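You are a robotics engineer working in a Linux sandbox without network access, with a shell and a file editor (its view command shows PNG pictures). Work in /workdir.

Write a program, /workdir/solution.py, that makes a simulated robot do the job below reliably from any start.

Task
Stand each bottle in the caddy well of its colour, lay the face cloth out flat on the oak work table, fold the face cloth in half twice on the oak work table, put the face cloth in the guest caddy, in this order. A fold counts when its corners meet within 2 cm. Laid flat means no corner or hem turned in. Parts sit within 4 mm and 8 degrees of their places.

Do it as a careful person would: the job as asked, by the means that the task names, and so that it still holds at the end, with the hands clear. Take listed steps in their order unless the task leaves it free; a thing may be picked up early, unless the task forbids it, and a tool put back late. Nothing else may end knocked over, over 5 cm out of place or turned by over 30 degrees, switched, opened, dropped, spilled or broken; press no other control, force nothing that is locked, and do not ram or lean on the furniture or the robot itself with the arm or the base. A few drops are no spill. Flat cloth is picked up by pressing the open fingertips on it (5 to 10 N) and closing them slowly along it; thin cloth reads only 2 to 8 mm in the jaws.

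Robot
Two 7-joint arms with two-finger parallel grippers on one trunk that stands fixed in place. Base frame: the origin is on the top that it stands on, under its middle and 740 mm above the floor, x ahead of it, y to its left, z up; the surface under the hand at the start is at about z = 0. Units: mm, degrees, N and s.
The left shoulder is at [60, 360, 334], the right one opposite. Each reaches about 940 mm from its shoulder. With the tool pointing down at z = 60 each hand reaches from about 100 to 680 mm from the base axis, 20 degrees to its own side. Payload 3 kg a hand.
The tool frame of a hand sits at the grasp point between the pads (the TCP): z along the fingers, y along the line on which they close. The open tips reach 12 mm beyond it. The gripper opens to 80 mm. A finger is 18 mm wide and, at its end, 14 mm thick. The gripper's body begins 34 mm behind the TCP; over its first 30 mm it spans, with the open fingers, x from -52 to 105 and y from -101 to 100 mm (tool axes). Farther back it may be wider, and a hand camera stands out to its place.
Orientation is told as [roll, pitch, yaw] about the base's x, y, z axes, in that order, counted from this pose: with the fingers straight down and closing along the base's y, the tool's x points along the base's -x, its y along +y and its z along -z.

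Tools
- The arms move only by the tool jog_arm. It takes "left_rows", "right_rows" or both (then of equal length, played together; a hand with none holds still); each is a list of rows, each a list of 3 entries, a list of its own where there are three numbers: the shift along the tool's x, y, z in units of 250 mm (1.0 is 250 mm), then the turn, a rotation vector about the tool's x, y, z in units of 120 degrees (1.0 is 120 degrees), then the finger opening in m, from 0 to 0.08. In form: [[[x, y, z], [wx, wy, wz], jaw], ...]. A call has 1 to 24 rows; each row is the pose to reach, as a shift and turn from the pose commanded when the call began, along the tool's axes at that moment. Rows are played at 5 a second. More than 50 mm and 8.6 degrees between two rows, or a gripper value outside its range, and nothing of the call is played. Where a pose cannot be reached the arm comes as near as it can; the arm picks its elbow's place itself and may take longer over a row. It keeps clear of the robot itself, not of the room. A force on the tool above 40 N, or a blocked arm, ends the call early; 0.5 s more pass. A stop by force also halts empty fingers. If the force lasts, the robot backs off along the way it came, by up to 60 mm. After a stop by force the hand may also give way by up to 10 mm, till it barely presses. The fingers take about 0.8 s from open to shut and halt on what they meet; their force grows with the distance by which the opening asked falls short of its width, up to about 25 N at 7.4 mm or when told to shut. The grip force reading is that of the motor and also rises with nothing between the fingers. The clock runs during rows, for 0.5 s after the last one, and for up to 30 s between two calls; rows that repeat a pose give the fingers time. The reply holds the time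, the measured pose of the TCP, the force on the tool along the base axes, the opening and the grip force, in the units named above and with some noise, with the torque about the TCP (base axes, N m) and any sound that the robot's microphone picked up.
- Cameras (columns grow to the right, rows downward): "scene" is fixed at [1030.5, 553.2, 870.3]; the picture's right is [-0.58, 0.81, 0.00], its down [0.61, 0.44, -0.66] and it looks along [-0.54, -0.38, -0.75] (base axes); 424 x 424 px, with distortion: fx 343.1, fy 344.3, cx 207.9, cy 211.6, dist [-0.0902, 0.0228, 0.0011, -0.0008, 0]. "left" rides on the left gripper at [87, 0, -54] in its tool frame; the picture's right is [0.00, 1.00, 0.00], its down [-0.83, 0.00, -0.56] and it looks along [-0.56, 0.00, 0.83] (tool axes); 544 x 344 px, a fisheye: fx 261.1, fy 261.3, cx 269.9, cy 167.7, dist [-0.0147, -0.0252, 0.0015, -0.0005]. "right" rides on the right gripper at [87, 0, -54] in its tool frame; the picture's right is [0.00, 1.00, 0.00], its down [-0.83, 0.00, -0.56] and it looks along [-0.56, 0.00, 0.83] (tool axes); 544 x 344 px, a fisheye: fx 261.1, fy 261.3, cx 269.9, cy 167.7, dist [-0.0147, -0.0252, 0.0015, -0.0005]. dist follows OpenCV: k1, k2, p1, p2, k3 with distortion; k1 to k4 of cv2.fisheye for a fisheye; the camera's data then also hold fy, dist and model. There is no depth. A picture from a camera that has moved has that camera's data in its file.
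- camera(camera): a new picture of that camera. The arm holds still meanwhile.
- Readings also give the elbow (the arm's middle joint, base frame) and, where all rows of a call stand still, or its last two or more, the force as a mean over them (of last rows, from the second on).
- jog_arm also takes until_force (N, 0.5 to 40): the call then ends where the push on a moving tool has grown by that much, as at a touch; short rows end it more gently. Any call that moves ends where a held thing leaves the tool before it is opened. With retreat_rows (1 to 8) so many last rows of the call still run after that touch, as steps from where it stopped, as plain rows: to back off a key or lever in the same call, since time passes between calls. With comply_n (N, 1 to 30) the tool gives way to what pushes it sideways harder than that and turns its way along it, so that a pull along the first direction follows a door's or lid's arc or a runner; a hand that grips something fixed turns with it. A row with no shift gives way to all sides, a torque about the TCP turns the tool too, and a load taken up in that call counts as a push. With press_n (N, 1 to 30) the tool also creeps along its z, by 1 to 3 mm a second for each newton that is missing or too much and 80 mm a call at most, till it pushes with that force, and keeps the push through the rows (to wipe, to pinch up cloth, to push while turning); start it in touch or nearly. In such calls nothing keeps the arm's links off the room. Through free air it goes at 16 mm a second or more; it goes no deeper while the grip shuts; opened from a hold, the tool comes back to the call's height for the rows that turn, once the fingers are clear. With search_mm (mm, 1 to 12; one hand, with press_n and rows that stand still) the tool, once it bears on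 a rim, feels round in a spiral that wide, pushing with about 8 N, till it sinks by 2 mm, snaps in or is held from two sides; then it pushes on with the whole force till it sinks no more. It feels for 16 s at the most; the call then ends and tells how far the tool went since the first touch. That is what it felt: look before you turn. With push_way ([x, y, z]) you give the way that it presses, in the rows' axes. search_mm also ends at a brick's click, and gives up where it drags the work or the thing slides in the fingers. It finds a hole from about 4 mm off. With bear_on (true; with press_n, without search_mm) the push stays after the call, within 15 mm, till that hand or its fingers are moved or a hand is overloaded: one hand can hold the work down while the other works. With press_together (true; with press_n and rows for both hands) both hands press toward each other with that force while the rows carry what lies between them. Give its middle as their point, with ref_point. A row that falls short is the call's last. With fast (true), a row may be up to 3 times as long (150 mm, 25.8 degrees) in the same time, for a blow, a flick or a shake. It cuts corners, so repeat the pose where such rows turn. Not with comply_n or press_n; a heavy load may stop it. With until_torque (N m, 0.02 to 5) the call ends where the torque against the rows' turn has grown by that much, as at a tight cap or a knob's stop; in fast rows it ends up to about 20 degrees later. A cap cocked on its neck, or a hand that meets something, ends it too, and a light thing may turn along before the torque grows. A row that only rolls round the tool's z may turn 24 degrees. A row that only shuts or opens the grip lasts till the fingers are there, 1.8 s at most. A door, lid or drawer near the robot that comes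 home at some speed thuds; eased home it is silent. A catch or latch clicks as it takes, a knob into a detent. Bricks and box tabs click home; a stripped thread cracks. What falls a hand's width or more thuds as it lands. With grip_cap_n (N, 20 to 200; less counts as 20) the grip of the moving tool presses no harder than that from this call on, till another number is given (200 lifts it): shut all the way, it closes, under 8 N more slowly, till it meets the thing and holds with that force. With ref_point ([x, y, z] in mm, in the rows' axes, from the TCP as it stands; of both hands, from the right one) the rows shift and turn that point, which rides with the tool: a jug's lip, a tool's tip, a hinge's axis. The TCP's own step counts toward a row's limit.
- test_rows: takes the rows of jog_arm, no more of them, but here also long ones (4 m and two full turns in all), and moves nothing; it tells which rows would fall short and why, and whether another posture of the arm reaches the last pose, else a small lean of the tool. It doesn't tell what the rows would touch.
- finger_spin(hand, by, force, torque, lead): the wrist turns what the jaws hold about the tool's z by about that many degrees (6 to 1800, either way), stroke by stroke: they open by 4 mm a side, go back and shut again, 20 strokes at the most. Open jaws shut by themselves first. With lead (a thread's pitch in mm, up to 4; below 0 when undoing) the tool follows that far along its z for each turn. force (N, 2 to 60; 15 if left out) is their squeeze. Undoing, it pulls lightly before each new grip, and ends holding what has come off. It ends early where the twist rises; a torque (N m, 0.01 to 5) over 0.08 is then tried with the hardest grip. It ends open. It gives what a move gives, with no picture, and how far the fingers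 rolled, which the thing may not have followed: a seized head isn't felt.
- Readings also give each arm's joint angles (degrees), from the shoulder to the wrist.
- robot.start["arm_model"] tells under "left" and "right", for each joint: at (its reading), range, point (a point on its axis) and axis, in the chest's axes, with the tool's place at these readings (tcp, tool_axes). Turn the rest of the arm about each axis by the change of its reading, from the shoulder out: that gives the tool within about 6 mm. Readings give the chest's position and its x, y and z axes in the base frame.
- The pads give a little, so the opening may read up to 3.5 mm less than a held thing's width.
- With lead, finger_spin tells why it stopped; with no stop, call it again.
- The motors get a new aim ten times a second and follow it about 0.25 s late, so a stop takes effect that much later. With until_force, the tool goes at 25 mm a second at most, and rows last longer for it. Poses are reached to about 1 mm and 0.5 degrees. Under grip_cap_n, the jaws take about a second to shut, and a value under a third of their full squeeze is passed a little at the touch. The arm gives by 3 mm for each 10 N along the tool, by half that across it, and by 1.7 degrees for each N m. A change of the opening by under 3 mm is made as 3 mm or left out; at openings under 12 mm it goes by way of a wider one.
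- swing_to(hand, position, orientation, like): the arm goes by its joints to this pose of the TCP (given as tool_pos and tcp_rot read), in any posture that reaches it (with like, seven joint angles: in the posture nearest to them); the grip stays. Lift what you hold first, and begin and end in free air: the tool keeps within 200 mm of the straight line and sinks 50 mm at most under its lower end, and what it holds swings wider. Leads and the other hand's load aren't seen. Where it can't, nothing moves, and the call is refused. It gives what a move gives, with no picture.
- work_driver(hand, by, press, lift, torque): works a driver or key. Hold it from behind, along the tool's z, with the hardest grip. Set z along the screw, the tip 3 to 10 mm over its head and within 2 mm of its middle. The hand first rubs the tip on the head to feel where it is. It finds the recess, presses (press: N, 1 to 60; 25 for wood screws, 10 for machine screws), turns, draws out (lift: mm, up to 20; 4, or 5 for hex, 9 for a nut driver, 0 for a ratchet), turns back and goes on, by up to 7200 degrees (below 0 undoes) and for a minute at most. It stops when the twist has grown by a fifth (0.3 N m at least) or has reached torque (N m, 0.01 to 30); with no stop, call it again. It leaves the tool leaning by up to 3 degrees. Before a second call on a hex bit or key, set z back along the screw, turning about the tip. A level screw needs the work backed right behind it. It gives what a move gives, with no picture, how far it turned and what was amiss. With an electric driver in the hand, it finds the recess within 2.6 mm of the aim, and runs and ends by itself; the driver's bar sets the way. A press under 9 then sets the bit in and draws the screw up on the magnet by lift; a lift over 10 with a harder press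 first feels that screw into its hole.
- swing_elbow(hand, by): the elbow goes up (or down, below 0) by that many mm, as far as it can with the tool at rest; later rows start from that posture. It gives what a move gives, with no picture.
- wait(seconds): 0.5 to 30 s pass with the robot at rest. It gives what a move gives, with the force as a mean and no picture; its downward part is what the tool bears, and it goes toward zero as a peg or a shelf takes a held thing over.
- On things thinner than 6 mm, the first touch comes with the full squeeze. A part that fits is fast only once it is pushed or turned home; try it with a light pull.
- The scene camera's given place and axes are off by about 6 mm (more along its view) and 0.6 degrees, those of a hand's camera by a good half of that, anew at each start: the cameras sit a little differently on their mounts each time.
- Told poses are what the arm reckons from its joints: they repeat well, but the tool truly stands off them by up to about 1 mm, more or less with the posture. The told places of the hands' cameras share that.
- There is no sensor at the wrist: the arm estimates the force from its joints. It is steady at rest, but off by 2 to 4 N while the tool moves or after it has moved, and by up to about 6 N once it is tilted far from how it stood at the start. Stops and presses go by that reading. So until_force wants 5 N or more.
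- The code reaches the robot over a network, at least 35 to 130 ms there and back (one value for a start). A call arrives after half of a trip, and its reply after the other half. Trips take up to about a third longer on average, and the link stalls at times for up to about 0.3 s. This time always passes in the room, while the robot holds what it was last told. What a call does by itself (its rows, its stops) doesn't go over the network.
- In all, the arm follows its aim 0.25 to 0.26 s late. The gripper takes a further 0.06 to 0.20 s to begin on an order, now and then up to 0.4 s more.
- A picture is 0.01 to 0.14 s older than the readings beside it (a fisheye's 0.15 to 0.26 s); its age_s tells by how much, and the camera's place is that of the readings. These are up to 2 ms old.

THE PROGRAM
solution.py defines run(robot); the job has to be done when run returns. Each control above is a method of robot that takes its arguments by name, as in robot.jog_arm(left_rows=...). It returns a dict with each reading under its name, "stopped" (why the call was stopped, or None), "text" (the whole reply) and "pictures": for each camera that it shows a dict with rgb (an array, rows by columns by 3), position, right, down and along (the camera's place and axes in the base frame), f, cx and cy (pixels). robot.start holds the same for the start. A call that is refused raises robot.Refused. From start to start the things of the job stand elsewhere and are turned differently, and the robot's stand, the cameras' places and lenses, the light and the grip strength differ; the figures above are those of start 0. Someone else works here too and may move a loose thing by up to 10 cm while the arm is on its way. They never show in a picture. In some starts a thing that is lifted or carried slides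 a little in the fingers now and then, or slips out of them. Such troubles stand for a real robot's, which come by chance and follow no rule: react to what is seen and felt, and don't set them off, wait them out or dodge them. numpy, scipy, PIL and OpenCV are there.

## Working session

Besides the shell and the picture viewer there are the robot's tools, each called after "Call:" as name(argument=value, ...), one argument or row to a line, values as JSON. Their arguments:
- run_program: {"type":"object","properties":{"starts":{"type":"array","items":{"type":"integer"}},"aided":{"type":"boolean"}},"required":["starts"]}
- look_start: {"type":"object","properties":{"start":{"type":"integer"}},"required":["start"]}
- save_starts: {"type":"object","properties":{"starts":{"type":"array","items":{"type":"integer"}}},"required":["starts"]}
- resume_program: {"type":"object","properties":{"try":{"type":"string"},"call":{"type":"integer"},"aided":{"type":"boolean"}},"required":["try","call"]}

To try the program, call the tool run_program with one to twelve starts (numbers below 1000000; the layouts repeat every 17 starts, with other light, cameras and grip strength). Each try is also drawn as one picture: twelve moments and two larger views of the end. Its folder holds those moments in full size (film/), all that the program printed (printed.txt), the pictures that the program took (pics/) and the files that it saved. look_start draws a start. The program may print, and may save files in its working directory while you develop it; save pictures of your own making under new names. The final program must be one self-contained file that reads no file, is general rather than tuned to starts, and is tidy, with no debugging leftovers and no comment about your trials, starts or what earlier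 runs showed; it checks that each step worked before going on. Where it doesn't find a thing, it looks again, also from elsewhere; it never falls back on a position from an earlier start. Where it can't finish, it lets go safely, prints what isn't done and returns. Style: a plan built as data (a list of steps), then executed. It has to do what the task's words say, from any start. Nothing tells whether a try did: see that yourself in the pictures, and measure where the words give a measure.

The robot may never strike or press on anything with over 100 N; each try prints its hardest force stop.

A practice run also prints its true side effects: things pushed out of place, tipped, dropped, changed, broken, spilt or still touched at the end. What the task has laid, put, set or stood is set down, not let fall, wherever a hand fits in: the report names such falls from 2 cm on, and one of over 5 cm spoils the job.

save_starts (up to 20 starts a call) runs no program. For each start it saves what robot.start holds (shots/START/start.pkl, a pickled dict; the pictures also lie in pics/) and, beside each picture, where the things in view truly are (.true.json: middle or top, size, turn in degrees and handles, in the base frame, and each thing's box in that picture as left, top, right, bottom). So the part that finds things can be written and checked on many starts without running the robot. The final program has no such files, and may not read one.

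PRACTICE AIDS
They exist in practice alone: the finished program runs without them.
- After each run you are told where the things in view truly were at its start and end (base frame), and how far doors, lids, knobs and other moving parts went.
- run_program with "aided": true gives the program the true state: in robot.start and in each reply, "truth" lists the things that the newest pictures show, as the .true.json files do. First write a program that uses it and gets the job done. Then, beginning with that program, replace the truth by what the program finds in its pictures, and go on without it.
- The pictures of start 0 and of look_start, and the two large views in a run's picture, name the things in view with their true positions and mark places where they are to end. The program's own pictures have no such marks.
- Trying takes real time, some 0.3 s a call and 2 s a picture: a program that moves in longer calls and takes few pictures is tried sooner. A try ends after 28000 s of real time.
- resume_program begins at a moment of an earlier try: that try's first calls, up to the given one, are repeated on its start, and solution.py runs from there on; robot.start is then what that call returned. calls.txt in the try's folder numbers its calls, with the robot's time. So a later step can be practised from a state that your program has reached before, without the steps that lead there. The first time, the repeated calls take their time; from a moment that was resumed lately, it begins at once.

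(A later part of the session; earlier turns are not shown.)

```bash
cd /workdir; wc -l src/*.py; cat src/70_job.py
```

```text
  131 src/10_head.py
  123 src/20_view.py
  148 src/30_caddy.py
  185 src/40_bottle.py
  136 src/50_cloth.py
  134 src/60_rig.py
  261 src/70_job.py
  381 src/80_clothwork.py
   58 src/90_plan.py
 1557 total


# ---------------------------------------------------------------- the job: caddy and bottles

OVERVIEW = pose((450, -20), 330, 0, 17)
CADDY_LOOKOUTS = [pose((420, -350), 300, 0, 20), pose((470, -200), 340, 0, 25), pose((470, -480), 340, 0, 25)]
WELL_VIEWS = [(0, 0, 150, -60, 20), (15, 0, 135, 0, 0), (0, -10, 150, 90, 20), (0, 60, 125, 90, 0)]     # in the caddy's axes
BOTTLE_LOOKOUTS = [("right", pose((400, 190), 270, 90, 0)), ("left", pose((420, 420), 260, 0, 15)),
                   ("right", pose((450, -350), 300, 0, 25)), ("right", pose((360, -80), 300, 0, 34)),
                   ("left", pose((560, 330), 300, 0, 20)), ("right", pose((560, -200), 300, 90, 20))]
GRIP_HEIGHT, HOVER, CARRY = 56.0, 122.0, 155.0
ERECTING_PITCH = -22.0      # a lying bottle gripped at this pitch can be stood up with the hand clear of the table


class BottleWork:
    def __init__(self, rig):
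        self.rig = rig
        self.caddy = None
        self.loose = {}         # the bottles outside the caddy, as last seen
        self.stood = []
        self.overview = None
        self.laid_at = np.full(2, np.inf)

    def find_the_caddy(self):
        """Find the caddy; its wells also serve to correct the right camera's mount."""
        rig = self.rig
        for lookout in CADDY_LOOKOUTS:
            rig.travel({"right": lookout, "left": PARK["left"]}, 200, jaw=80)
            first = rig.look("right")
            caddy = find_caddy(first)
            if not caddy:
                continue
            views = [first]
            for out, left, z, yaw, pitch in WELL_VIEWS:
                rig.travel({"right": pose(caddy.point(out, left), z, caddy.yaw + yaw, pitch)})
                views.append(rig.look("right"))
            result = calibrate(views, caddy)
            if result:
                rig.mount["right"], self.caddy = result
                note("calib", *result)
                return
        raise Failure("the caddy was not found")

    def follow_caddy(self):
        """Look whether the caddy still stands where it stood. Returns the picture."""
        for lookout in CADDY_LOOKOUTS:
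            view = self.rig.look_from("right", lookout)
            caddy = find_caddy(view, self.caddy)
            if caddy:
                note("caddy", caddy.middle - self.caddy.middle, caddy.yaw)
                if length(caddy.middle - self.caddy.middle) > 3 or abs(caddy.yaw - self.caddy.yaw) > 2:
                    self.caddy = Caddy(caddy.middle, caddy.yaw, self.caddy.colours)
                return view
        raise Failure("the caddy was not found again")

    def look_for_bottles(self):
        """Look round until each bottle that is still to be stood has been seen."""
        wanted = [colour for colour in HUES if colour not in self.stood and colour not in self.loose]
        best = {colour: (0.0, None) for colour in wanted}
        for hand, lookout in [("right", OVERVIEW)] + BOTTLE_LOOKOUTS:
            view = self.rig.look_from(hand, lookout)
            if lookout is OVERVIEW:
                self.overview = view
            for colour in wanted:
                found = find_bottle(view, colour, self.caddy)
                note("survey", colour, [(round(s, 2), b and b.middle[:2].round()) for s, b in found])
                best[colour] = max(best[colour], *found, key=lambda candidate: candidate[0])
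            if all(score > 0.45 for score, _ in best.values()):
                break
        self.loose.update({colour: bottle for colour, (score, bottle) in best.items() if score > 0.25})
        if not self.loose:
            raise Failure("not found: the " + " and the ".join(wanted) + " bottle")

    def grips(self, bottle, obstacles):
        """Ways to grip a bottle within reach and clear of the obstacles, as (merit, hand, pose), best first."""
        if bottle.upright:
            point = at_height(bottle.foot[:2], max(GRIP_HEIGHT, bottle.foot[2] + 48))
            turns = (0, -20, 20, -40, 40, -65, 65, -90)
            options = [(abs(turn) / 30, "right", self.caddy.yaw + 90 + turn, 0) for turn in turns]
            options += [(4 + abs(turn) / 30 + pitch / 8, hand, azimuth(hand, point) + turn, pitch)
                        for hand in HANDS for turn in turns for pitch in (0, 10, 20, 30)]
        else:
            point = bottle.foot + bottle.axis * min(bottle.shape[0] - 2, 48)
            point[2] = max(point[2], BOTTLE_RADIUS) + 2
            yaw = bearing(-bottle.axis)
            options = [(9 + pitch / 8 + 3 * (hand == "left"), hand, yaw + turn, pitch)
                       for hand in HANDS for turn in (0, 180) for pitch in (0, 20, 35)]
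            if length(bottle.middle[:2] - self.laid_at) < 50:
                options.append((3, "right", yaw, ERECTING_PITCH))
        ranked = []
        for cost, hand, yaw, pitch in options:
            grip = pose(point, point[2], yaw, pitch)
            room = hand_room(grip, 52, obstacles)
            if room > 0 and reaches(hand, grip, at_level(grip, CARRY)):
                ranked.append((min(room, 7) - cost, hand, grip))
        return sorted(ranked, key=lambda option: -option[0])

    def obstacles(self, colour):
        others = [bottle for bottle in self.loose.values() if bottle.colour != colour]
        others += [self.seated(other) for other in self.stood]
        return np.concatenate([np.zeros((0, 3))] + [bottle.skin() for bottle in others])

    def seated(self, colour):
        return Bottle(colour, at_height(self.caddy.well(colour), CADDY_FLOOR), UP)

    def easiest_bottle(self):
        merits = {}
        for colour, bottle in self.loose.items():
            for merit, _, grip in self.grips(bottle, self.obstacles(colour))[:1]:
                merits[colour] = merit - length(grip[:2] - SHOULDER["right"][:2]) / 40
        if not merits:
            self.loose.clear()
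            raise Setback("no bottle is within reach")
        return max(merits, key=merits.get)

    def pick_bottle(self, colour):
        """Look closely at a bottle and grip it. Returns the hand, and the bottle in its tool's axes."""
        rig = self.rig
        bottle, sure, hand, hover, choice = self.loose.pop(colour), False, None, None, 0
        for _ in range(6):
            options = self.grips(bottle, self.obstacles(colour))
            options = [option for option in options if option[1] == hand] or options
            if not options:
                self.loose[colour] = bottle
                raise Setback(f"the {colour} bottle is out of reach")
            grip = options[0][2]
            if sure and options[0][1] == hand and length(grip[:2] - hover[:2]) < 15:
                break
            _, hand, hover = options[choice % len(options)]
            rig.make_way_for(hand)
            rig.travel({hand: at_level(hover, HOVER)}, HOVER + 10, jaw=52)
            found, seen = examine_bottle(rig.look(hand), bottle, self.caddy)
            note("hover", colour, hand, hover[3:], found, seen and seen.middle, seen and seen.axis)
            if not seen:
                raise Setback(f"the {colour} bottle is not where it was seen")
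            confirmed = choice > 0 and length(seen.foot - bottle.foot) < 7 and seen.axis @ bottle.axis > 0.95
            bottle, sure = seen, found > (0.5 if confirmed else 0.75 if seen.upright else 0.9)
            choice = 0 if sure else choice + 3
        else:
            raise Setback(f"the {colour} bottle is hard to make out")
        rig.move({hand: [at_level(grip, HOVER), raised(grip, 40)]})
        if not rig.touch(hand, grip, force=9):
            rig.settle(hand, grip, 0.5)
        here = rig.pose(hand)
        if here[2] < grip[2] + 6:
            rig.grip([hand], 0)
        if not 22 < rig.width(hand) < 31:
            rig.grip([hand], 52)
            rig.move({hand: at_level(here, HOVER)})
            raise Setback(f"the {colour} bottle was missed")
        held = bottle.in_tool(here)
        held.foot[1] = 0.0
        held.axis = unit([held.axis[0], 0.0, held.axis[2]])
        if abs(grip[4] - ERECTING_PITCH) < 1:
            held = Bottle(colour, at_height(bottle.foot[:2], BOTTLE_RADIUS), at_height(heading(grip[5] + 180), 0.0)).in_tool(here)
        return hand, held

    def free_places(self):
        """Places on the table beside the caddy, those with most bare oak round them first."""
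        grid = Grid((300.0, 720.0, -300.0, 400.0), 6.0)
        bare = cv2.blur(self.overview.at(self.overview.evidence("oak"), at_height(grid.xy, 0.0)), (3, 3)) > 0.5
        bare &= (grid.xy - self.caddy.middle) @ heading(self.caddy.yaw + 90) > CADDY_HALF_WIDTH
        for bottle in self.loose.values():
            bare &= np.linalg.norm(grid.xy - bottle.middle[:2], axis=2) > 40
        specks = cv2.morphologyEx((~bare).astype(np.uint8), cv2.MORPH_OPEN, np.ones((7, 7)))
        room = cv2.distanceTransform(np.pad(1 - specks, 1), cv2.DIST_L2, 5)[1:-1, 1:-1] * grid.cell
        merit = np.minimum(room, 115) - 0.05 * np.linalg.norm(grid.xy - (560, 50), axis=2)
        return grid.xy.reshape(-1, 2)[np.argsort(-merit.ravel())]

    def set_down(self, hand, held):
        """Put a bottle on a free place for a better grip: upright if this grip allows it, else lying."""
        rig, here = self.rig, self.rig.pose(hand)
        upright = -30 < held.tool_pitch() < 75
        for place in self.free_places():
            away = azimuth(hand, place)
            if upright:
                goal = pose(place, 0.0, away + (165 if held.tool_pitch() > 45 else 0), held.tool_pitch())
            else:
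                goal = pose(place, 0.0, away - 15 + here[5] - bearing(held.in_room(here).axis), here[4])
            goal[2] = -held.in_room(goal).skin()[:, 2].min()
            if reaches(hand, goal, at_level(goal, CARRY)) and reaches("right", pose(place, CARRY + 20), pose(place, 10.0)):
                break
        note("set down", held.colour, goal)
        room = np.linalg.norm(self.obstacles(held.colour)[:, :2] - place, axis=1).min(initial=999.0)
        height = max(here[2], goal[2]) + 35 if length(place - here[:2]) < 100 and room > 170 else CARRY
        rig.move({hand: [at_level(here, height), at_level(goal, height), raised(goal, 28)]})
        rig.touch(hand, raised(goal, -10), 6, step=3)
        here = rig.pose(hand)
        rig.grip([hand], 52)
        back = here - np.concatenate([60 * axes(here)[:, 2], np.zeros(3)])
        rig.move({hand: [back, at_level(back, CARRY), pose(back, CARRY, here[5])]})
        self.loose[held.colour] = held.in_room(here)
        self.laid_at = place

    def look_at_held(self, held, pushed):
        """Take a picture of the bottle in the right hand and correct `held` by it. Returns the picture."""
        view = self.rig.look("right")
        fitted = fit_held_bottle(view, self.rig.pose("right"), held, pushed)
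        held.foot, held.axis = fitted.foot, fitted.axis
        return view

    def seat_bottle(self, held):
        """Stand a bottle that the right hand holds in its well. False if it still holds it."""
        rig, colour, yaw = self.rig, held.colour, self.caddy.yaw + 90
        rig.travel({"right": pose(self.caddy.well(colour) + 40 * heading(yaw), CARRY, yaw)}, CARRY)
        view = self.look_at_held(held, pushed=False)
        traced = trace_well(view, self.caddy.well(colour), slack=12.0)
        note("well", colour, traced and traced[0] - self.caddy.well(colour))
        if not (traced and self.caddy.shows_label(view, colour)):
            return False
        self.caddy.middle = self.caddy.middle + traced[0] - self.caddy.well(colour)
        foot = held.in_room(pose((0, 0), 0, yaw)).foot
        over = pose(self.caddy.well(colour) - foot[:2], WELL_TOP + 9 - foot[2], yaw)
        floor = CADDY_FLOOR - foot[2]
        rig.move({"right": [at_level(over, CARRY), over]}, rest=2)
        rig.settle("right", over, 0.25)
        rig.touch("right", at_level(over, floor - 4), 7, step=3)
        note("down", rig.pose("right")[2] - floor)
        if rig.pose("right")[2] > floor + 12:
            rig.play({"right": [(rig.pose("right"), 0)] * 24}, press_n=8, search_mm=3)
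            note("search", rig.pose("right")[:2] - over[:2], rig.pose("right")[2] - floor)
            if rig.pose("right")[2] > floor + 5:
                rig.move({"right": at_level(rig.pose("right"), CARRY)}, rest=2)
                self.look_at_held(held, pushed=True)
                return False
        rig.grip(["right"], 42)
        rig.move({"right": raised(rig.pose("right"), 70)}, rest=2)
        if not self.stands_in_well(rig.look("right"), colour):
            raise Setback(f"the {colour} bottle is not in its well")
        self.stood.append(colour)
        return True

    def stands_in_well(self, view, colour):
        bottle = self.seated(colour)
        found, fitted = fit_bottle(view, bottle, bottle.freedom()[:2], above=WELL_TOP + 4)
        cap = np.concatenate([bottle.skin()[-16:] - h * UP for h in (5.0, 10.0, 15.0)])
        coloured = view.at(view.evidence(colour), cap).mean()
        note("stands", colour, found, fitted.foot - bottle.foot, coloured)
        return coloured > (0.15 if found > 0.75 and length(fitted.foot - bottle.foot) < 5 else 0.7)

    def stand_a_bottle(self):
        """Stand the easiest of the loose bottles in its well, or put it where it can be gripped for that."""
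        if len(self.loose) + len(self.stood) < len(HUES):
            self.look_for_bottles()
        hand, held = self.pick_bottle(self.easiest_bottle())
        for_the_well = hand == "right" and abs(held.tool_pitch()) < 4
        if for_the_well and self.seat_bottle(held):
            return
        self.set_down(hand, held)
        if for_the_well:
            self.follow_caddy()

    def look_over_wells(self):
        view = self.follow_caddy()
        self.stood = [colour for colour in self.stood if self.stands_in_well(view, colour)]

    def found_caddy(self):
        return self.caddy is not None

    def have_stood(self, count):
        return len(self.stood) >= count
```

```bash
cd /workdir; cat src/10_head.py src/60_rig.py src/90_plan.py; cat dev/mk.sh; cat dev/final.py
```

```text
"""Stand five bottles in their caddy wells, then spread, fold and stow a face cloth.

Units are mm and degrees in the base frame. A pose is [x, y, z, roll, pitch, yaw].
"""
import itertools
import math
from contextlib import suppress
from dataclasses import dataclass
from functools import partial
from typing import Callable

import cv2
import numpy as np
from scipy.optimize import least_squares, linear_sum_assignment
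from scipy.spatial.transform import Rotation

HANDS = ("left", "right")
SHOULDER = {"left": np.array([60.0, 360.0, 334.0]), "right": np.array([60.0, -360.0, 334.0])}
STRETCH = (240.0, 700.0)                        # usable distance from shoulder to wrist
ACROSS_TRUNK = 73.0                             # how far an arm may swing toward the other side
WRIST_MIDDLE = {"left": -45.0, "right": 45.0}   # yaw against the arm's direction in the middle of the wrist's range
TOOL_DOWN = np.diag([-1.0, 1.0, -1.0])
GRIPPER_BODY = np.array([(-52.0, -101.0, -150.0), (105.0, 101.0, -34.0)])      # a box in the tool's axes
UP = np.array([0.0, 0.0, 1.0])
TABLE_AREA = (110.0, 750.0, -640.0, 620.0)      # x and y limits of the searched table top

HUES = {"orange": 28.0, "green": 106.0, "blue": 215.0, "purple": 290.0, "pink": 352.0}
CLOTH_HUE = 172.0
OAK = np.array([1.0, 0.73, 0.46])               # red, green and blue of oak under even light

BOTTLE_RADIUS = 13.7
TALL_BOTTLE = (58.0, 78.0, 10.0)                # height of the body, whole height, radius of the cap
BOTTLE_SHAPES = {"pink": (44.0, 64.0, 10.0)}
WELL_PITCH, WELL_RADIUS, WELL_TOP, CADDY_FLOOR = 44.0, 14.7, 28.0, 5.0
LABEL_BEHIND, BAY_BEHIND = 32.0, 155.0          # from the row of wells to the labels and the cloth bay
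CADDY_HALF_WIDTH, CADDY_BEHIND, CADDY_AHEAD = 116.0, 267.0, 28.0
CLOTH_SIDE = 300.0


class Failure(Exception):
    """A step that cannot be done."""


class Setback(Exception):
    """An attempt that went wrong and is worth another."""


# ---------------------------------------------------------------- geometry

def pose(xy, z, yaw=0.0, pitch=0.0, roll=0.0):
    return np.array([xy[0], xy[1], z, roll, pitch, yaw], float)


def axes(p):
    return Rotation.from_euler("xyz", p[3:], degrees=True).as_matrix() @ TOOL_DOWN


def heading(angle):
    return np.array([math.cos(math.radians(angle)), math.sin(math.radians(angle))])


def bearing(v):
    return math.degrees(math.atan2(v[1], v[0]))


def wrap(angle, period=360.0):
    return (angle + period / 2) % period - period / 2


def length(v):
    return float(np.linalg.norm(v))


def unit(v):
    return np.asarray(v, float) / max(length(v), 1e-9)


def across(v):
    """A level direction turned a quarter to the left."""
    return np.array([-v[1], v[0]])


def circle(count):
    angles = np.linspace(0, 2 * np.pi, count, endpoint=False)
    return np.stack([np.cos(angles), np.sin(angles)], -1)


def at_height(xy, z):
    xy = np.asarray(xy, float)
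    return np.concatenate([xy, np.broadcast_to(z, xy.shape[:-1])[..., None]], -1)


def stretch(hand, p):
    """Distance from the shoulder to the wrist's centre at a tool pose."""
    along = axes(p)[:, 2]
    to_shoulder = SHOULDER[hand] - (p[:3] - 207 * along)
    axial = to_shoulder @ along
    return math.hypot(axial, length(to_shoulder - axial * along) - 88)


def azimuth(hand, p):
    return bearing(p[:2] - SHOULDER[hand][:2])


def wrist_turn(hand, p):
    """How far a pose turns the wrist from the middle of its range."""
    return wrap(p[5] - azimuth(hand, p) - WRIST_MIDDLE[hand])


def reaches(hand, *poses):
    return all(STRETCH[0] <= stretch(hand, p) <= STRETCH[1] and abs(wrist_turn(hand, p)) < 155
               and -np.sign(SHOULDER[hand][1]) * azimuth(hand, p) < ACROSS_TRUNK for p in poses)


def hand_room(p, opening, points):
    """Distance from the fingers and the gripper's body to the nearest of some points."""
    local = (points - p[:3]) @ axes(p)
    fingers = np.array([(-10, -opening / 2 - 20, -34), (10, opening / 2 + 20, 12)])
    return min(np.linalg.norm(local - np.clip(local, *box), axis=1).min(initial=99.0) for box in (fingers, GRIPPER_BODY))


def at_level(p, z):
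    return np.array([p[0], p[1], z, *p[3:]])


def shifted(p, by):
    return p + [*by, 0, 0, 0, 0]


def raised(p, by):
    return p + [0, 0, by, 0, 0, 0]


# ---------------------------------------------------------------- the robot

PARK = {"left": pose((330, 600), 330), "right": pose((430, -470), 300, 60)}


class Rig:
    """The robot, driven by poses in the base frame."""

    def __init__(self, robot):
        self.robot = robot
        self.state = dict(robot.start)
        self.jaw = {hand: 80.0 for hand in HANDS}
        self.mount = {hand: np.zeros(6) for hand in HANDS}
        self.gains = {hand: oak_gains(robot.start["pictures"][hand]["rgb"]) for hand in HANDS}

    def call(self, control, **arguments):
        reply = getattr(self.robot, control)(**arguments)
        self.state.update(reply)
        return reply

    def pose(self, hand):
        return np.array([*self.state[hand + "_tool_pos"], *self.state[hand + "_tcp_rot"]], float)

    def width(self, hand):
        return self.state[hand + "_width"]

    def look(self, hand):
        picture = self.call("camera", camera=hand)["pictures"][hand]
        return View(picture, self.mount[hand], self.gains[hand], self.width(hand))

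    def play(self, tracks, **options):
        """Play lists of (pose, opening), one per hand. False if the robot stopped or fell short."""
        for first in range(0, len(next(iter(tracks.values()))), 24):
            rows = {}
            for hand, track in tracks.items():
                here = self.pose(hand)
                back = axes(here).T
                rows[hand + "_rows"] = [
                    [(back @ (p[:3] - here[:3]) / 250).tolist(),
                     (Rotation.from_matrix(back @ axes(p)).as_rotvec(degrees=True) / 120).tolist(),
                     min(max(float(jaw), 0.0), 80.0) / 1000] for p, jaw in track[first:first + 24]]
                self.jaw[hand] = track[first:first + 24][-1][1]
            reply = self.call("jog_arm", **rows, **options)
            if "left the tool" in (reply["stopped"] or "") and "press_n" not in options:
                raise Setback("it slipped out of the fingers")
            if reply["stopped"] or "out of reach" in reply["text"]:
                return False
        return True

    def _tracks(self, goals, jaw=None, step=42.0, rest=0):
        """Rows for each named hand along straight lines through a pose or a list of poses."""
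        legs = {hand: [self._unwound(hand, p) for p in (self.pose(hand), *np.atleast_2d(goal))] for hand, goal in goals.items()}
        tracks = {hand: [] for hand in goals}
        for k in range(1, len(next(iter(legs.values())))):
            changes = [way[k] - way[k - 1] for way in legs.values()]
            count = max(1, *(math.ceil(max(length(c[:3]) / step, length(c[3:]) / 7.6)) for c in changes))
            for hand, way in legs.items():
                opening = self.jaw[hand] if jaw is None else jaw
                tracks[hand] += [(self._skirt(hand, p), opening) for p in np.linspace(way[k - 1], way[k], count + 1)[1:]]
        return {hand: track + track[-1:] * rest for hand, track in tracks.items()}

    @staticmethod
    def _unwound(hand, p):
        """The same pose with its yaw counted the way that the wrist can turn."""
        return np.array([*p[:5], azimuth(hand, p) + WRIST_MIDDLE[hand] + wrist_turn(hand, p)])

    @staticmethod
    def _skirt(hand, p):
        """Bend a path outward where it would pass too near the arm's own base."""
        p = p.copy()
        outward = unit(p[:2] - SHOULDER[hand][:2])
        while stretch(hand, p) < STRETCH[0] - 8:
            p[:2] += outward
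        return p

    def move(self, goals, jaw=None, step=42.0, rest=0, **options):
        if not self.play(self._tracks(goals, jaw, step, rest), **options):
            raise Setback("a hand was stopped on its way")

    def travel(self, goals, clearance=0.0, jaw=None, rest=2):
        """Go to poses over whatever stands lower than the TCP height `clearance`."""
        ways = {}
        for hand, goal in goals.items():
            here = self.pose(hand)
            if length(goal[:2] - here[:2]) < 25:
                ways[hand] = np.linspace(here, goal, 4)[1:] if len(goals) > 1 else [goal]
            else:
                ways[hand] = [raised(here, max(clearance - here[2], 0)), raised(goal, max(clearance - goal[2], 0)), goal]
        self.move(ways, jaw=jaw, rest=rest)

    def settle(self, hand, goal, within=0.3):
        """Take out what is left of a small position error."""
        for _ in range(3):
            if length(self.pose(hand)[:3] - goal[:3]) <= within:
                return
            self.move({hand: goal}, rest=2)

    def grip(self, hands, opening):
        self.play({hand: [(self.pose(hand), opening)] * 3 for hand in hands})

    def touch(self, hand, goal, force=6.0, step=5.0):
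        """Move gently toward a pose; True if something stopped the hand."""
        return not self.play(self._tracks({hand: goal}, step=step), until_force=force)

    def let_go(self):
        """Lower whatever the hands still hold until it is borne, open the fingers and lift the hands."""
        for hand in HANDS:
            if self.jaw[hand] == 0:
                if self.width(hand) > 2 and self.pose(hand)[2] > 20:
                    with suppress(Setback):
                        self.touch(hand, at_level(self.pose(hand), 20.0))
                self.grip([hand], 52)
        for hand in HANDS:
            if self.pose(hand)[2] < 140:
                with suppress(Setback):
                    self.move({hand: at_level(self.pose(hand), 150.0)})

    def park(self, hands=HANDS):
        for hand in hands:
            if not self.parked([hand]):
                self.travel({hand: PARK[hand]}, 180, rest=0)

    def parked(self, hands=HANDS):
        return all(length(self.pose(hand)[:3] - PARK[hand][:3]) < 20 for hand in hands)

    def make_way_for(self, hand):
        self.park([other for other in HANDS if other != hand])

    def look_from(self, hand, lookout):
        self.make_way_for(hand)
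        self.travel({hand: lookout}, 200, jaw=80)
        return self.look(hand)


# ---------------------------------------------------------------- the plan

@dataclass
class Step:
    name: str
    action: Callable
    holds: Callable         # looks whether the step's result holds
    tries: int


def make_plan(rig):
    bottles = BottleWork(rig)
    cloth = ClothWork(rig, bottles)
    count = len(HUES)
    return [
        Step("find the caddy", bottles.find_the_caddy, bottles.found_caddy, 3),
        *(Step(f"stand bottle {n} of {count} in its well", bottles.stand_a_bottle, partial(bottles.have_stood, n), 24)
          for n in range(1, count + 1)),
        Step("look over the wells", bottles.look_over_wells, partial(bottles.have_stood, count), 4),
        Step("find the cloth", cloth.survey, cloth.found, 4),
        Step("lay the cloth out flat", cloth.spread, cloth.lies_flat, 36),
        Step("fold the cloth in half", cloth.fold_once, cloth.is_halved, 8),
        Step("fold it in half again", cloth.fold_again, cloth.is_quartered, 8),
        Step("slide it beside the caddy", cloth.slide_to_caddy, cloth.is_beside_caddy, 5),
        Step("put it in the caddy", cloth.stow, cloth.is_in_caddy, 4),
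        Step("square up its layers", cloth.square_up, cloth.is_squared_up, 4),
        Step("take the hands clear", rig.park, rig.parked, 3),
    ]


def run(robot):
    """Work through the plan. Where a step's result doesn't hold, go on from the last result that still does."""
    rig = Rig(robot)
    plan, done = make_plan(rig), 0
    try:
        while done < len(plan):
            step = plan[done]
            if not step.tries:
                raise Failure(f"no success with: {step.name}")
            step.tries -= 1
            try:
                step.action()
            except Setback as setback:
                print(f"{step.name}: {setback}")
                note("SETBACK", step.name, setback)
                rig.let_go()
            if step.holds():
                done += 1
                continue
            note("AGAIN", step.name)
            while done and not plan[done - 1].holds():
                done -= 1
        print("The job is done.")
    except (Failure, Setback, robot.Refused, ValueError, cv2.error) as trouble:
        rig.let_go()
        print(f"Stopped: {trouble}. Not done: " + "; ".join(step.name for step in plan[done:]) + ".")
#!/bin/bash
cd /workdir; { cat src/*.py dev/hook.py; for n in "$@"; do cat dev/$n.py; done; } > solution.py; python3 -m py_compile solution.py
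"""Build the final program: the sources without the logging lines."""
import glob, re, ast, sys
text = ''.join(open(f).read() for f in sorted(glob.glob('/workdir/src/*.py')))
text = re.sub(r'(?m)^\s*?(note|gaps|peek)\(.*\n', '', text) if False else ''.join(l for l in text.splitlines(True) if not re.match(r'\s*(note|gaps|peek)\(', l))
text = re.sub(r'ok = (self\.survey\(\d+\)\.is_rectangle\(.*\))\n\s+return ok\n', r'return \1\n', text)
text = re.sub(r'ok = (self\.survey\(\d+\)\.is_rectangle\(.*\))\n\s+return ok and', r'return \1 and', text)
ast.parse(text)
open(sys.argv[1] if len(sys.argv) > 1 else '/workdir/solution.py', 'w').write(text)
```

```bash
cd /workdir; cat src/40_bottle.py; cat dev/q3.py; cat dev/hook.py; ls runs | grep ^053
```

```text
# ---------------------------------------------------------------- the bottles

@dataclass
class Bottle:
    colour: str
    foot: np.ndarray        # the middle of its bottom
    axis: np.ndarray        # from the bottom toward the cap

    @property
    def shape(self):
        """Height of the body, whole height and the cap's radius."""
        return BOTTLE_SHAPES.get(self.colour, TALL_BOTTLE)

    @property
    def upright(self):
        return self.axis[2] > 0.9

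    @property
    def middle(self):
        return self.foot + self.axis * self.shape[1] / 2

    def skin(self):
        """Rings of points round its bottom, waist, shoulder and cap."""
        body, height, cap = self.shape
        side = unit(np.cross(self.axis, (1.0, 0.0, 0.0) if self.upright else UP))
        ring = circle(16) @ [side, np.cross(self.axis, side)]
        levels = ((0.0, BOTTLE_RADIUS), (body / 2, BOTTLE_RADIUS), (body, BOTTLE_RADIUS), (height, cap))
        return np.concatenate([self.foot + h * self.axis + radius * ring for h, radius in levels])

    def freedom(self):
        """The ways in which a loose bottle may differ from this one.

        Each is a shift of the foot, a change of the axis and the usual size of that move.
        """
        still, half = np.zeros(3), self.shape[1] / 2
        moves = [((1, 0, 0), still, 8.0), ((0, 1, 0), still, 8.0), (UP, still, 4.0 if self.upright else 10.0)]
        if not self.upright:
            side = unit(np.cross(UP, self.axis))
            moves += [(-half * side, side, 0.4), (-half * UP, UP, 0.08)]
        return moves

    def moved(self, moves, amounts):
        shifts, leans, _ = (np.array(column, float) for column in zip(*moves))
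        return Bottle(self.colour, self.foot + amounts @ shifts, unit(self.axis + amounts @ leans))

    def tool_pitch(self):
        """For a bottle in the tool's axes: the pitch of the tool at which it is upright."""
        return math.degrees(math.atan2(self.axis[0], -self.axis[2]))

    def look_alikes(self, eye):
        """What a rough sighting from `eye` may be: it may stand nearer, or lie shifted along its axis or end for end."""
        if self.upright:
            nearer = at_height(unit((eye - self.foot)[:2]), 0.0)
            return [Bottle(self.colour, self.foot + by * nearer, self.axis) for by in (0, 7, 14)]
        ends = ((self.foot, self.axis), (self.foot + self.axis * self.shape[1], -self.axis))
        return [Bottle(self.colour, foot + by * axis, axis) for foot, axis in ends for by in (0, -7, 7)]

    def in_tool(self, p):
        return Bottle(self.colour, axes(p).T @ (self.foot - p[:3]), axes(p).T @ self.axis)

    def in_room(self, p):
        return Bottle(self.colour, p[:3] + axes(p) @ self.foot, axes(p) @ self.axis)


def bottle_likeness(view, evidence, shape, feet, axis):
    """For each foot position: how well the colour fills a bottle's outline and stops at it."""
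    body, height, cap = shape
    sight = feet + axis * height / 2 - view.origin
    side = np.cross(sight, axis)
    side /= np.linalg.norm(side, axis=-1, keepdims=True) + 1e-9
    away = np.cross(axis, side)

    def mean(spots):
        spots = np.array(spots, float)
        points = feet[:, None] + spots[:, :1] * axis + spots[:, 1:2] * side[:, None] + spots[:, 2:] * away[:, None]
        return view.at(evidence, points).mean(1)

    low = mean([(4, -9, -9), (3, 0, -12.5), (4, 9, -9), (7, 0, -13)])
    waist = mean([(body * h, s, 0) for h in (0.3, 0.55, 0.85) for s in (-11, 11)])
    high = mean([(h, s, a) for h, a in ((body + 3, -10), (height - 8, -8), (height - 3, 0), (height - 3, 6)) for s in (-6, 6)])
    beside = mean([(h, s, 0) for h in (5, body / 2, body) for s in (-19, 19)] + [(height - 4, s * (cap + 4), 0) for s in (-1, 1)])
    beyond = mean([(h, s, a) for h, a in ((-4, -19), (-10, -27), (height + 4, 15), (height + 10, 22)) for s in (-5, 5)])
    return 0.35 * low + 0.2 * waist + 0.45 * high - 0.5 * beside - 0.5 * beyond


def find_bottle(view, colour, caddy, area=TABLE_AREA, cell=5.0):
    """The likeliest bottle of a colour within an area, with its score: one on the table, one on a thing, one lying."""
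    evidence = view.evidence(colour)
    places = Grid(area, cell).xy.reshape(-1, 2)
    shape = BOTTLE_SHAPES.get(colour, TALL_BOTTLE)
    near_colour = cv2.dilate(evidence, np.ones((25, 25)))
    standing, standing_high = ([(UP, z + shape[1] / 2)] for z in (3.0, 26.0))
    lying = [(at_height(way, 0.0), z) for way in circle(24) for z in (16.0, 38.0)]
    found = []
    for postures, handicap in ((standing, 0.0), (standing_high, 0.1), (lying, 0.12)):
        best = (0.0, None)
        for axis, z in postures:
            middles = at_height(places, z)
            feet = middles[view.at(near_colour, middles) > 0.5] - axis * shape[1] / 2
            if len(feet):
                score = bottle_likeness(view, evidence, shape, feet, axis) - handicap - 0.3 * caddy.on_well_block(feet[:, :2])
                if score.max() > best[0]:
                    best = (score.max(), Bottle(colour, feet[score.argmax()], axis))
        found.append(best)
    return found


def examine_bottle(view, rough, caddy):
    """Locate a bottle closely in a picture from nearby. Returns the share of its outline that was found, and the bottle."""
    x, y = rough.middle[:2]
    fits = [(0.0, 0.0, None)]
    for score, guess in find_bottle(view, rough.colour, caddy, (x - 130, x + 130, y - 130, y + 130), 3.0):
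        if score > 0.3:
            for trial in guess.look_alikes(view.origin):
                found, bottle = fit_bottle(view, trial, trial.freedom(), (12, 7, 4, 2.5))
                fits.append((found + 0.2 * score, found, bottle))
    return max(fits, key=lambda fit: fit[0])[1:]


def rim_points(bottle, eye):
    """Points on the edges of a bottle that show from `eye`: height on the axis, radius, outward way, is a rim."""
    body, height, cap = bottle.shape
    to_eye = eye - bottle.foot
    eye_height = to_eye @ bottle.axis
    flat = to_eye - eye_height * bottle.axis
    toward = unit(flat)
    side = np.cross(bottle.axis, toward)
    limb = math.acos(min(BOTTLE_RADIUS / max(length(flat), 1e-6), 1.0))
    full = np.linspace(0, 2 * np.pi, 28, endpoint=False)
    marks = [(0.0, BOTTLE_RADIUS, a, 1) for a in (full if eye_height < 0 else np.linspace(-0.85, 0.85, 16) * limb)]
    marks += [(h, BOTTLE_RADIUS, a, 0) for h in np.linspace(4, body - 4, 12) for a in (-limb, limb)]
    marks += [(height, cap, a, 1) for a in (full if eye_height > height else np.linspace(-1.2, 1.2, 12))]
    if not bottle.upright:
        marks += [(h, cap, a, 0) for h in np.linspace(height - 9, height - 2, 6) for a in (-limb, limb)]
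    heights, radii, angles, rims = np.array(marks).T
    return heights, radii, np.outer(np.cos(angles), toward) + np.outer(np.sin(angles), side), rims > 0


def fit_bottle(view, bottle, moves, spans=(7, 4, 2.5), above=-99.0):
    """Fit a bottle's outline, from a height upward, to the edges in a picture.

    Returns the share of the outline that was found, and the bottle.
    """
    sizes = np.array([move[2] for move in moves])
    amounts, found = np.zeros(len(moves)), 0.0
    for span in spans:
        guess = bottle.moved(moves, amounts)
        heights, radii, outward, rims = rim_points(guess, view.origin)
        around = outward * radii[:, None]
        points = guess.foot + np.outer(heights, guess.axis) + around
        pixels = view.project(points)
        tangent = view.project(points + np.where(rims[:, None], np.cross(guess.axis, outward), guess.axis)) - pixels
        normal = tangent[:, ::-1] * [1, -1] / np.linalg.norm(tangent, axis=1, keepdims=True)
        steps = np.arange(-span, span + 0.01, 0.5)
        profiles = sample(view.rgb, pixels[:, None] + normal[:, None] * steps[:, None]) + 1
        slope = np.gradient(profiles ** 1.5, axis=1) / (3 * profiles.mean((1, 2), keepdims=True))
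        change = np.linalg.norm(slope - 0.6 * slope.mean(2, keepdims=True), axis=2)
        index, strength = steepest(change * np.exp(-0.5 * (steps / span) ** 2))
        visible = (sample(view.clear, pixels) > 0.9) & (points[:, 2] > above)
        used = visible & (strength > 0.06)
        if used.sum() < 12:
            return 0.0, guess
        edges = pixels + normal * (steps[0] + 0.5 * index)[:, None]

        def misfit(trial_amounts):
            trial = bottle.moved(moves, trial_amounts)
            off = ((view.project(trial.foot + np.outer(heights, trial.axis) + around) - edges) * normal).sum(1)
            return np.concatenate([span / 3 * np.arctan(off[used] * 3 / span), 2 * trial_amounts / sizes])

        fit = least_squares(misfit, amounts)
        amounts, found = fit.x, (np.abs(fit.fun[:used.sum()]) < 0.9).sum() / visible.sum()
    return found, bottle.moved(moves, amounts)


def fit_held_bottle(view, tool, held, pushed):
    """A gripped bottle in the tool's axes, by the picture. Its weight makes it slide between the pads; a push swings it."""
    ahead, closing, _ = axes(tool).T
    guess, still = held.in_room(tool), np.zeros(3)
    moves = [(-length(held.foot) * ahead, ahead, 0.3) if pushed else (UP, still, 8.0), (closing, still, 1.0)]
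    starts = [guess.moved(moves, np.array([amount, 0])) for amount in (np.linspace(-0.4, 0.4, 9) if pushed else (0, -6, -12))]
    found, bottle = max((fit_bottle(view, start, moves) for start in starts), key=lambda fit: fit[0])
    note("held", held.colour, found, bottle.in_tool(tool).foot - held.foot, bottle.in_tool(tool).tool_pitch())
    return bottle.in_tool(tool) if found > 0.7 else held
# lets two bottles go on their way, to try the recovery
import inspect
_move = Rig.move
_seen = [0]
def _move2(self, goals, jaw=None, step=42.0, rest=0, **options):
    if [f.function for f in inspect.stack()[1:3]] == ['travel', 'seat_bottle']:
        _seen[0] += 1
        if _seen[0] in (1 + START % 2, 4):
            tracks = self._tracks(goals, jaw, step, 0)
            share = [0.3, 0.4, 0.5, 0.62, 0.7][(START + _seen[0]) % 5]
            t = tracks['right']; n = max(3, int(share * len(t)))
            self.play({'right': t[:n - 2] + [(p, 50) for p, _ in t[n - 2:n + 2]]})
            self.grip(['right'], 0)
            note('FAULT')
            raise Setback("it slipped out of the fingers")
    return _move(self, goals, jaw, step, rest, **options)
Rig.move = _move2
_mp = make_plan
def make_plan(rig): return _mp(rig)[:7]


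import pickle as _pk, time as _tm
np.set_printoptions(precision=2, suppress=True, linewidth=200)
_T0 = _tm.time()
_NAMES = dict(orange='after sun', blue='bath foam', green='hand wash', pink='bath salts', purple='shampoo')
_LOG = open('log.txt', 'w')
_RIG = [None]; _N = [0]; _C = [0]
def truth(name):
    out = {}
    for t in _RIG[0].state.get('truth') or []:
        if t['name'] == name: out.update(t)
    return out
def note(*a):
    r = _RIG[0]
    extra = ''
    for x in a:
        if isinstance(x, str) and x in _NAMES:
            t = truth(_NAMES[x] + ' bottle')
            if t: extra = f"TRUE {t['centre'][:2]} {t['foot_top_z'][0]} tilt {t['tilt']}"
        if isinstance(x, str) and x == 'cloth':
            t = truth('face cloth')
            if t: extra = f"TRUE {[[int(v) for v in c] for c in t['own_corners']]} top {t['top_z']} open {t['lies_open']}"
    print(f"[{r.state['t']:.0f}s w{_tm.time() - _T0:.0f} c{_C[0]} p{_N[0]}]", *[round(float(x), 2) if isinstance(x, (float, np.floating)) else x for x in a], extra, file=_LOG, flush=True)
_init, _call = Rig.__init__, Rig.call
def _init2(self, robot):
    _RIG[0] = self; _init(self, robot)
def _call2(self, control, **k):
    rep = _call(self, control, **k); _C[0] += 1
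    if control == 'camera':
        _N[0] += 1
        cam = k['camera']; pic = dict(rep['pictures'][cam])
        if cam != 'scene': pic.update(opening=self.width(cam), mount=self.mount[cam], gains=self.gains[cam], pose=self.pose(cam), hand=cam)
        _pk.dump((pic, rep.get('truth')), open(f'p{_N[0]:03d}.pkl', 'wb'))
        cv2.imwrite(f'my_p{_N[0]:03d}.png', pic['rgb'][:, :, ::-1])
    odd = [l for l in rep['text'].split('\n') if not l.startswith(('left_', 'right_', 't:', 'chest', 'left j', 'right j')) and 'changed by as much as was asked' not in l and 'stops so far' not in l and l.strip()]
    if odd and control != 'camera': note('!', control, [o[:230] for o in odd])
    return rep
Rig.__init__, Rig.call = _init2, _call2

import os
START = int(os.getcwd().split('start')[-1].split('_')[0]) if 'start' in os.getcwd() else 0
def gaps(tag, *a):
    t = truth('face cloth')
    if not t: return note(tag, *a)
    c = np.array(t['own_corners'], float); bay = truth('guest caddy').get('top', [0, 0, 0])
    g = [c[1] - c[0], c[2] - c[3]] if tag == 'FOLD1' else list(c[1:] - c[0]) + [round(max(length(p[:2] - q[:2]) for p in c for q in c))]
    note(tag, *g, '|', *a, *(['mid', np.array(t['centre'][:2]) - bay[:2], 'bay', bay[:2], 'top', t['top_z']] if tag == 'STOWED' else []))
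_run = run
def run(robot):
    try: _run(robot)
    except Exception as e:
        import traceback; traceback.print_exc(file=_LOG); _LOG.flush(); print('CRASH', repr(e)[:100])
053_start320
053_start321
053_start322
053_start323
053_start324
053_start325
053_start326
053_start327
```

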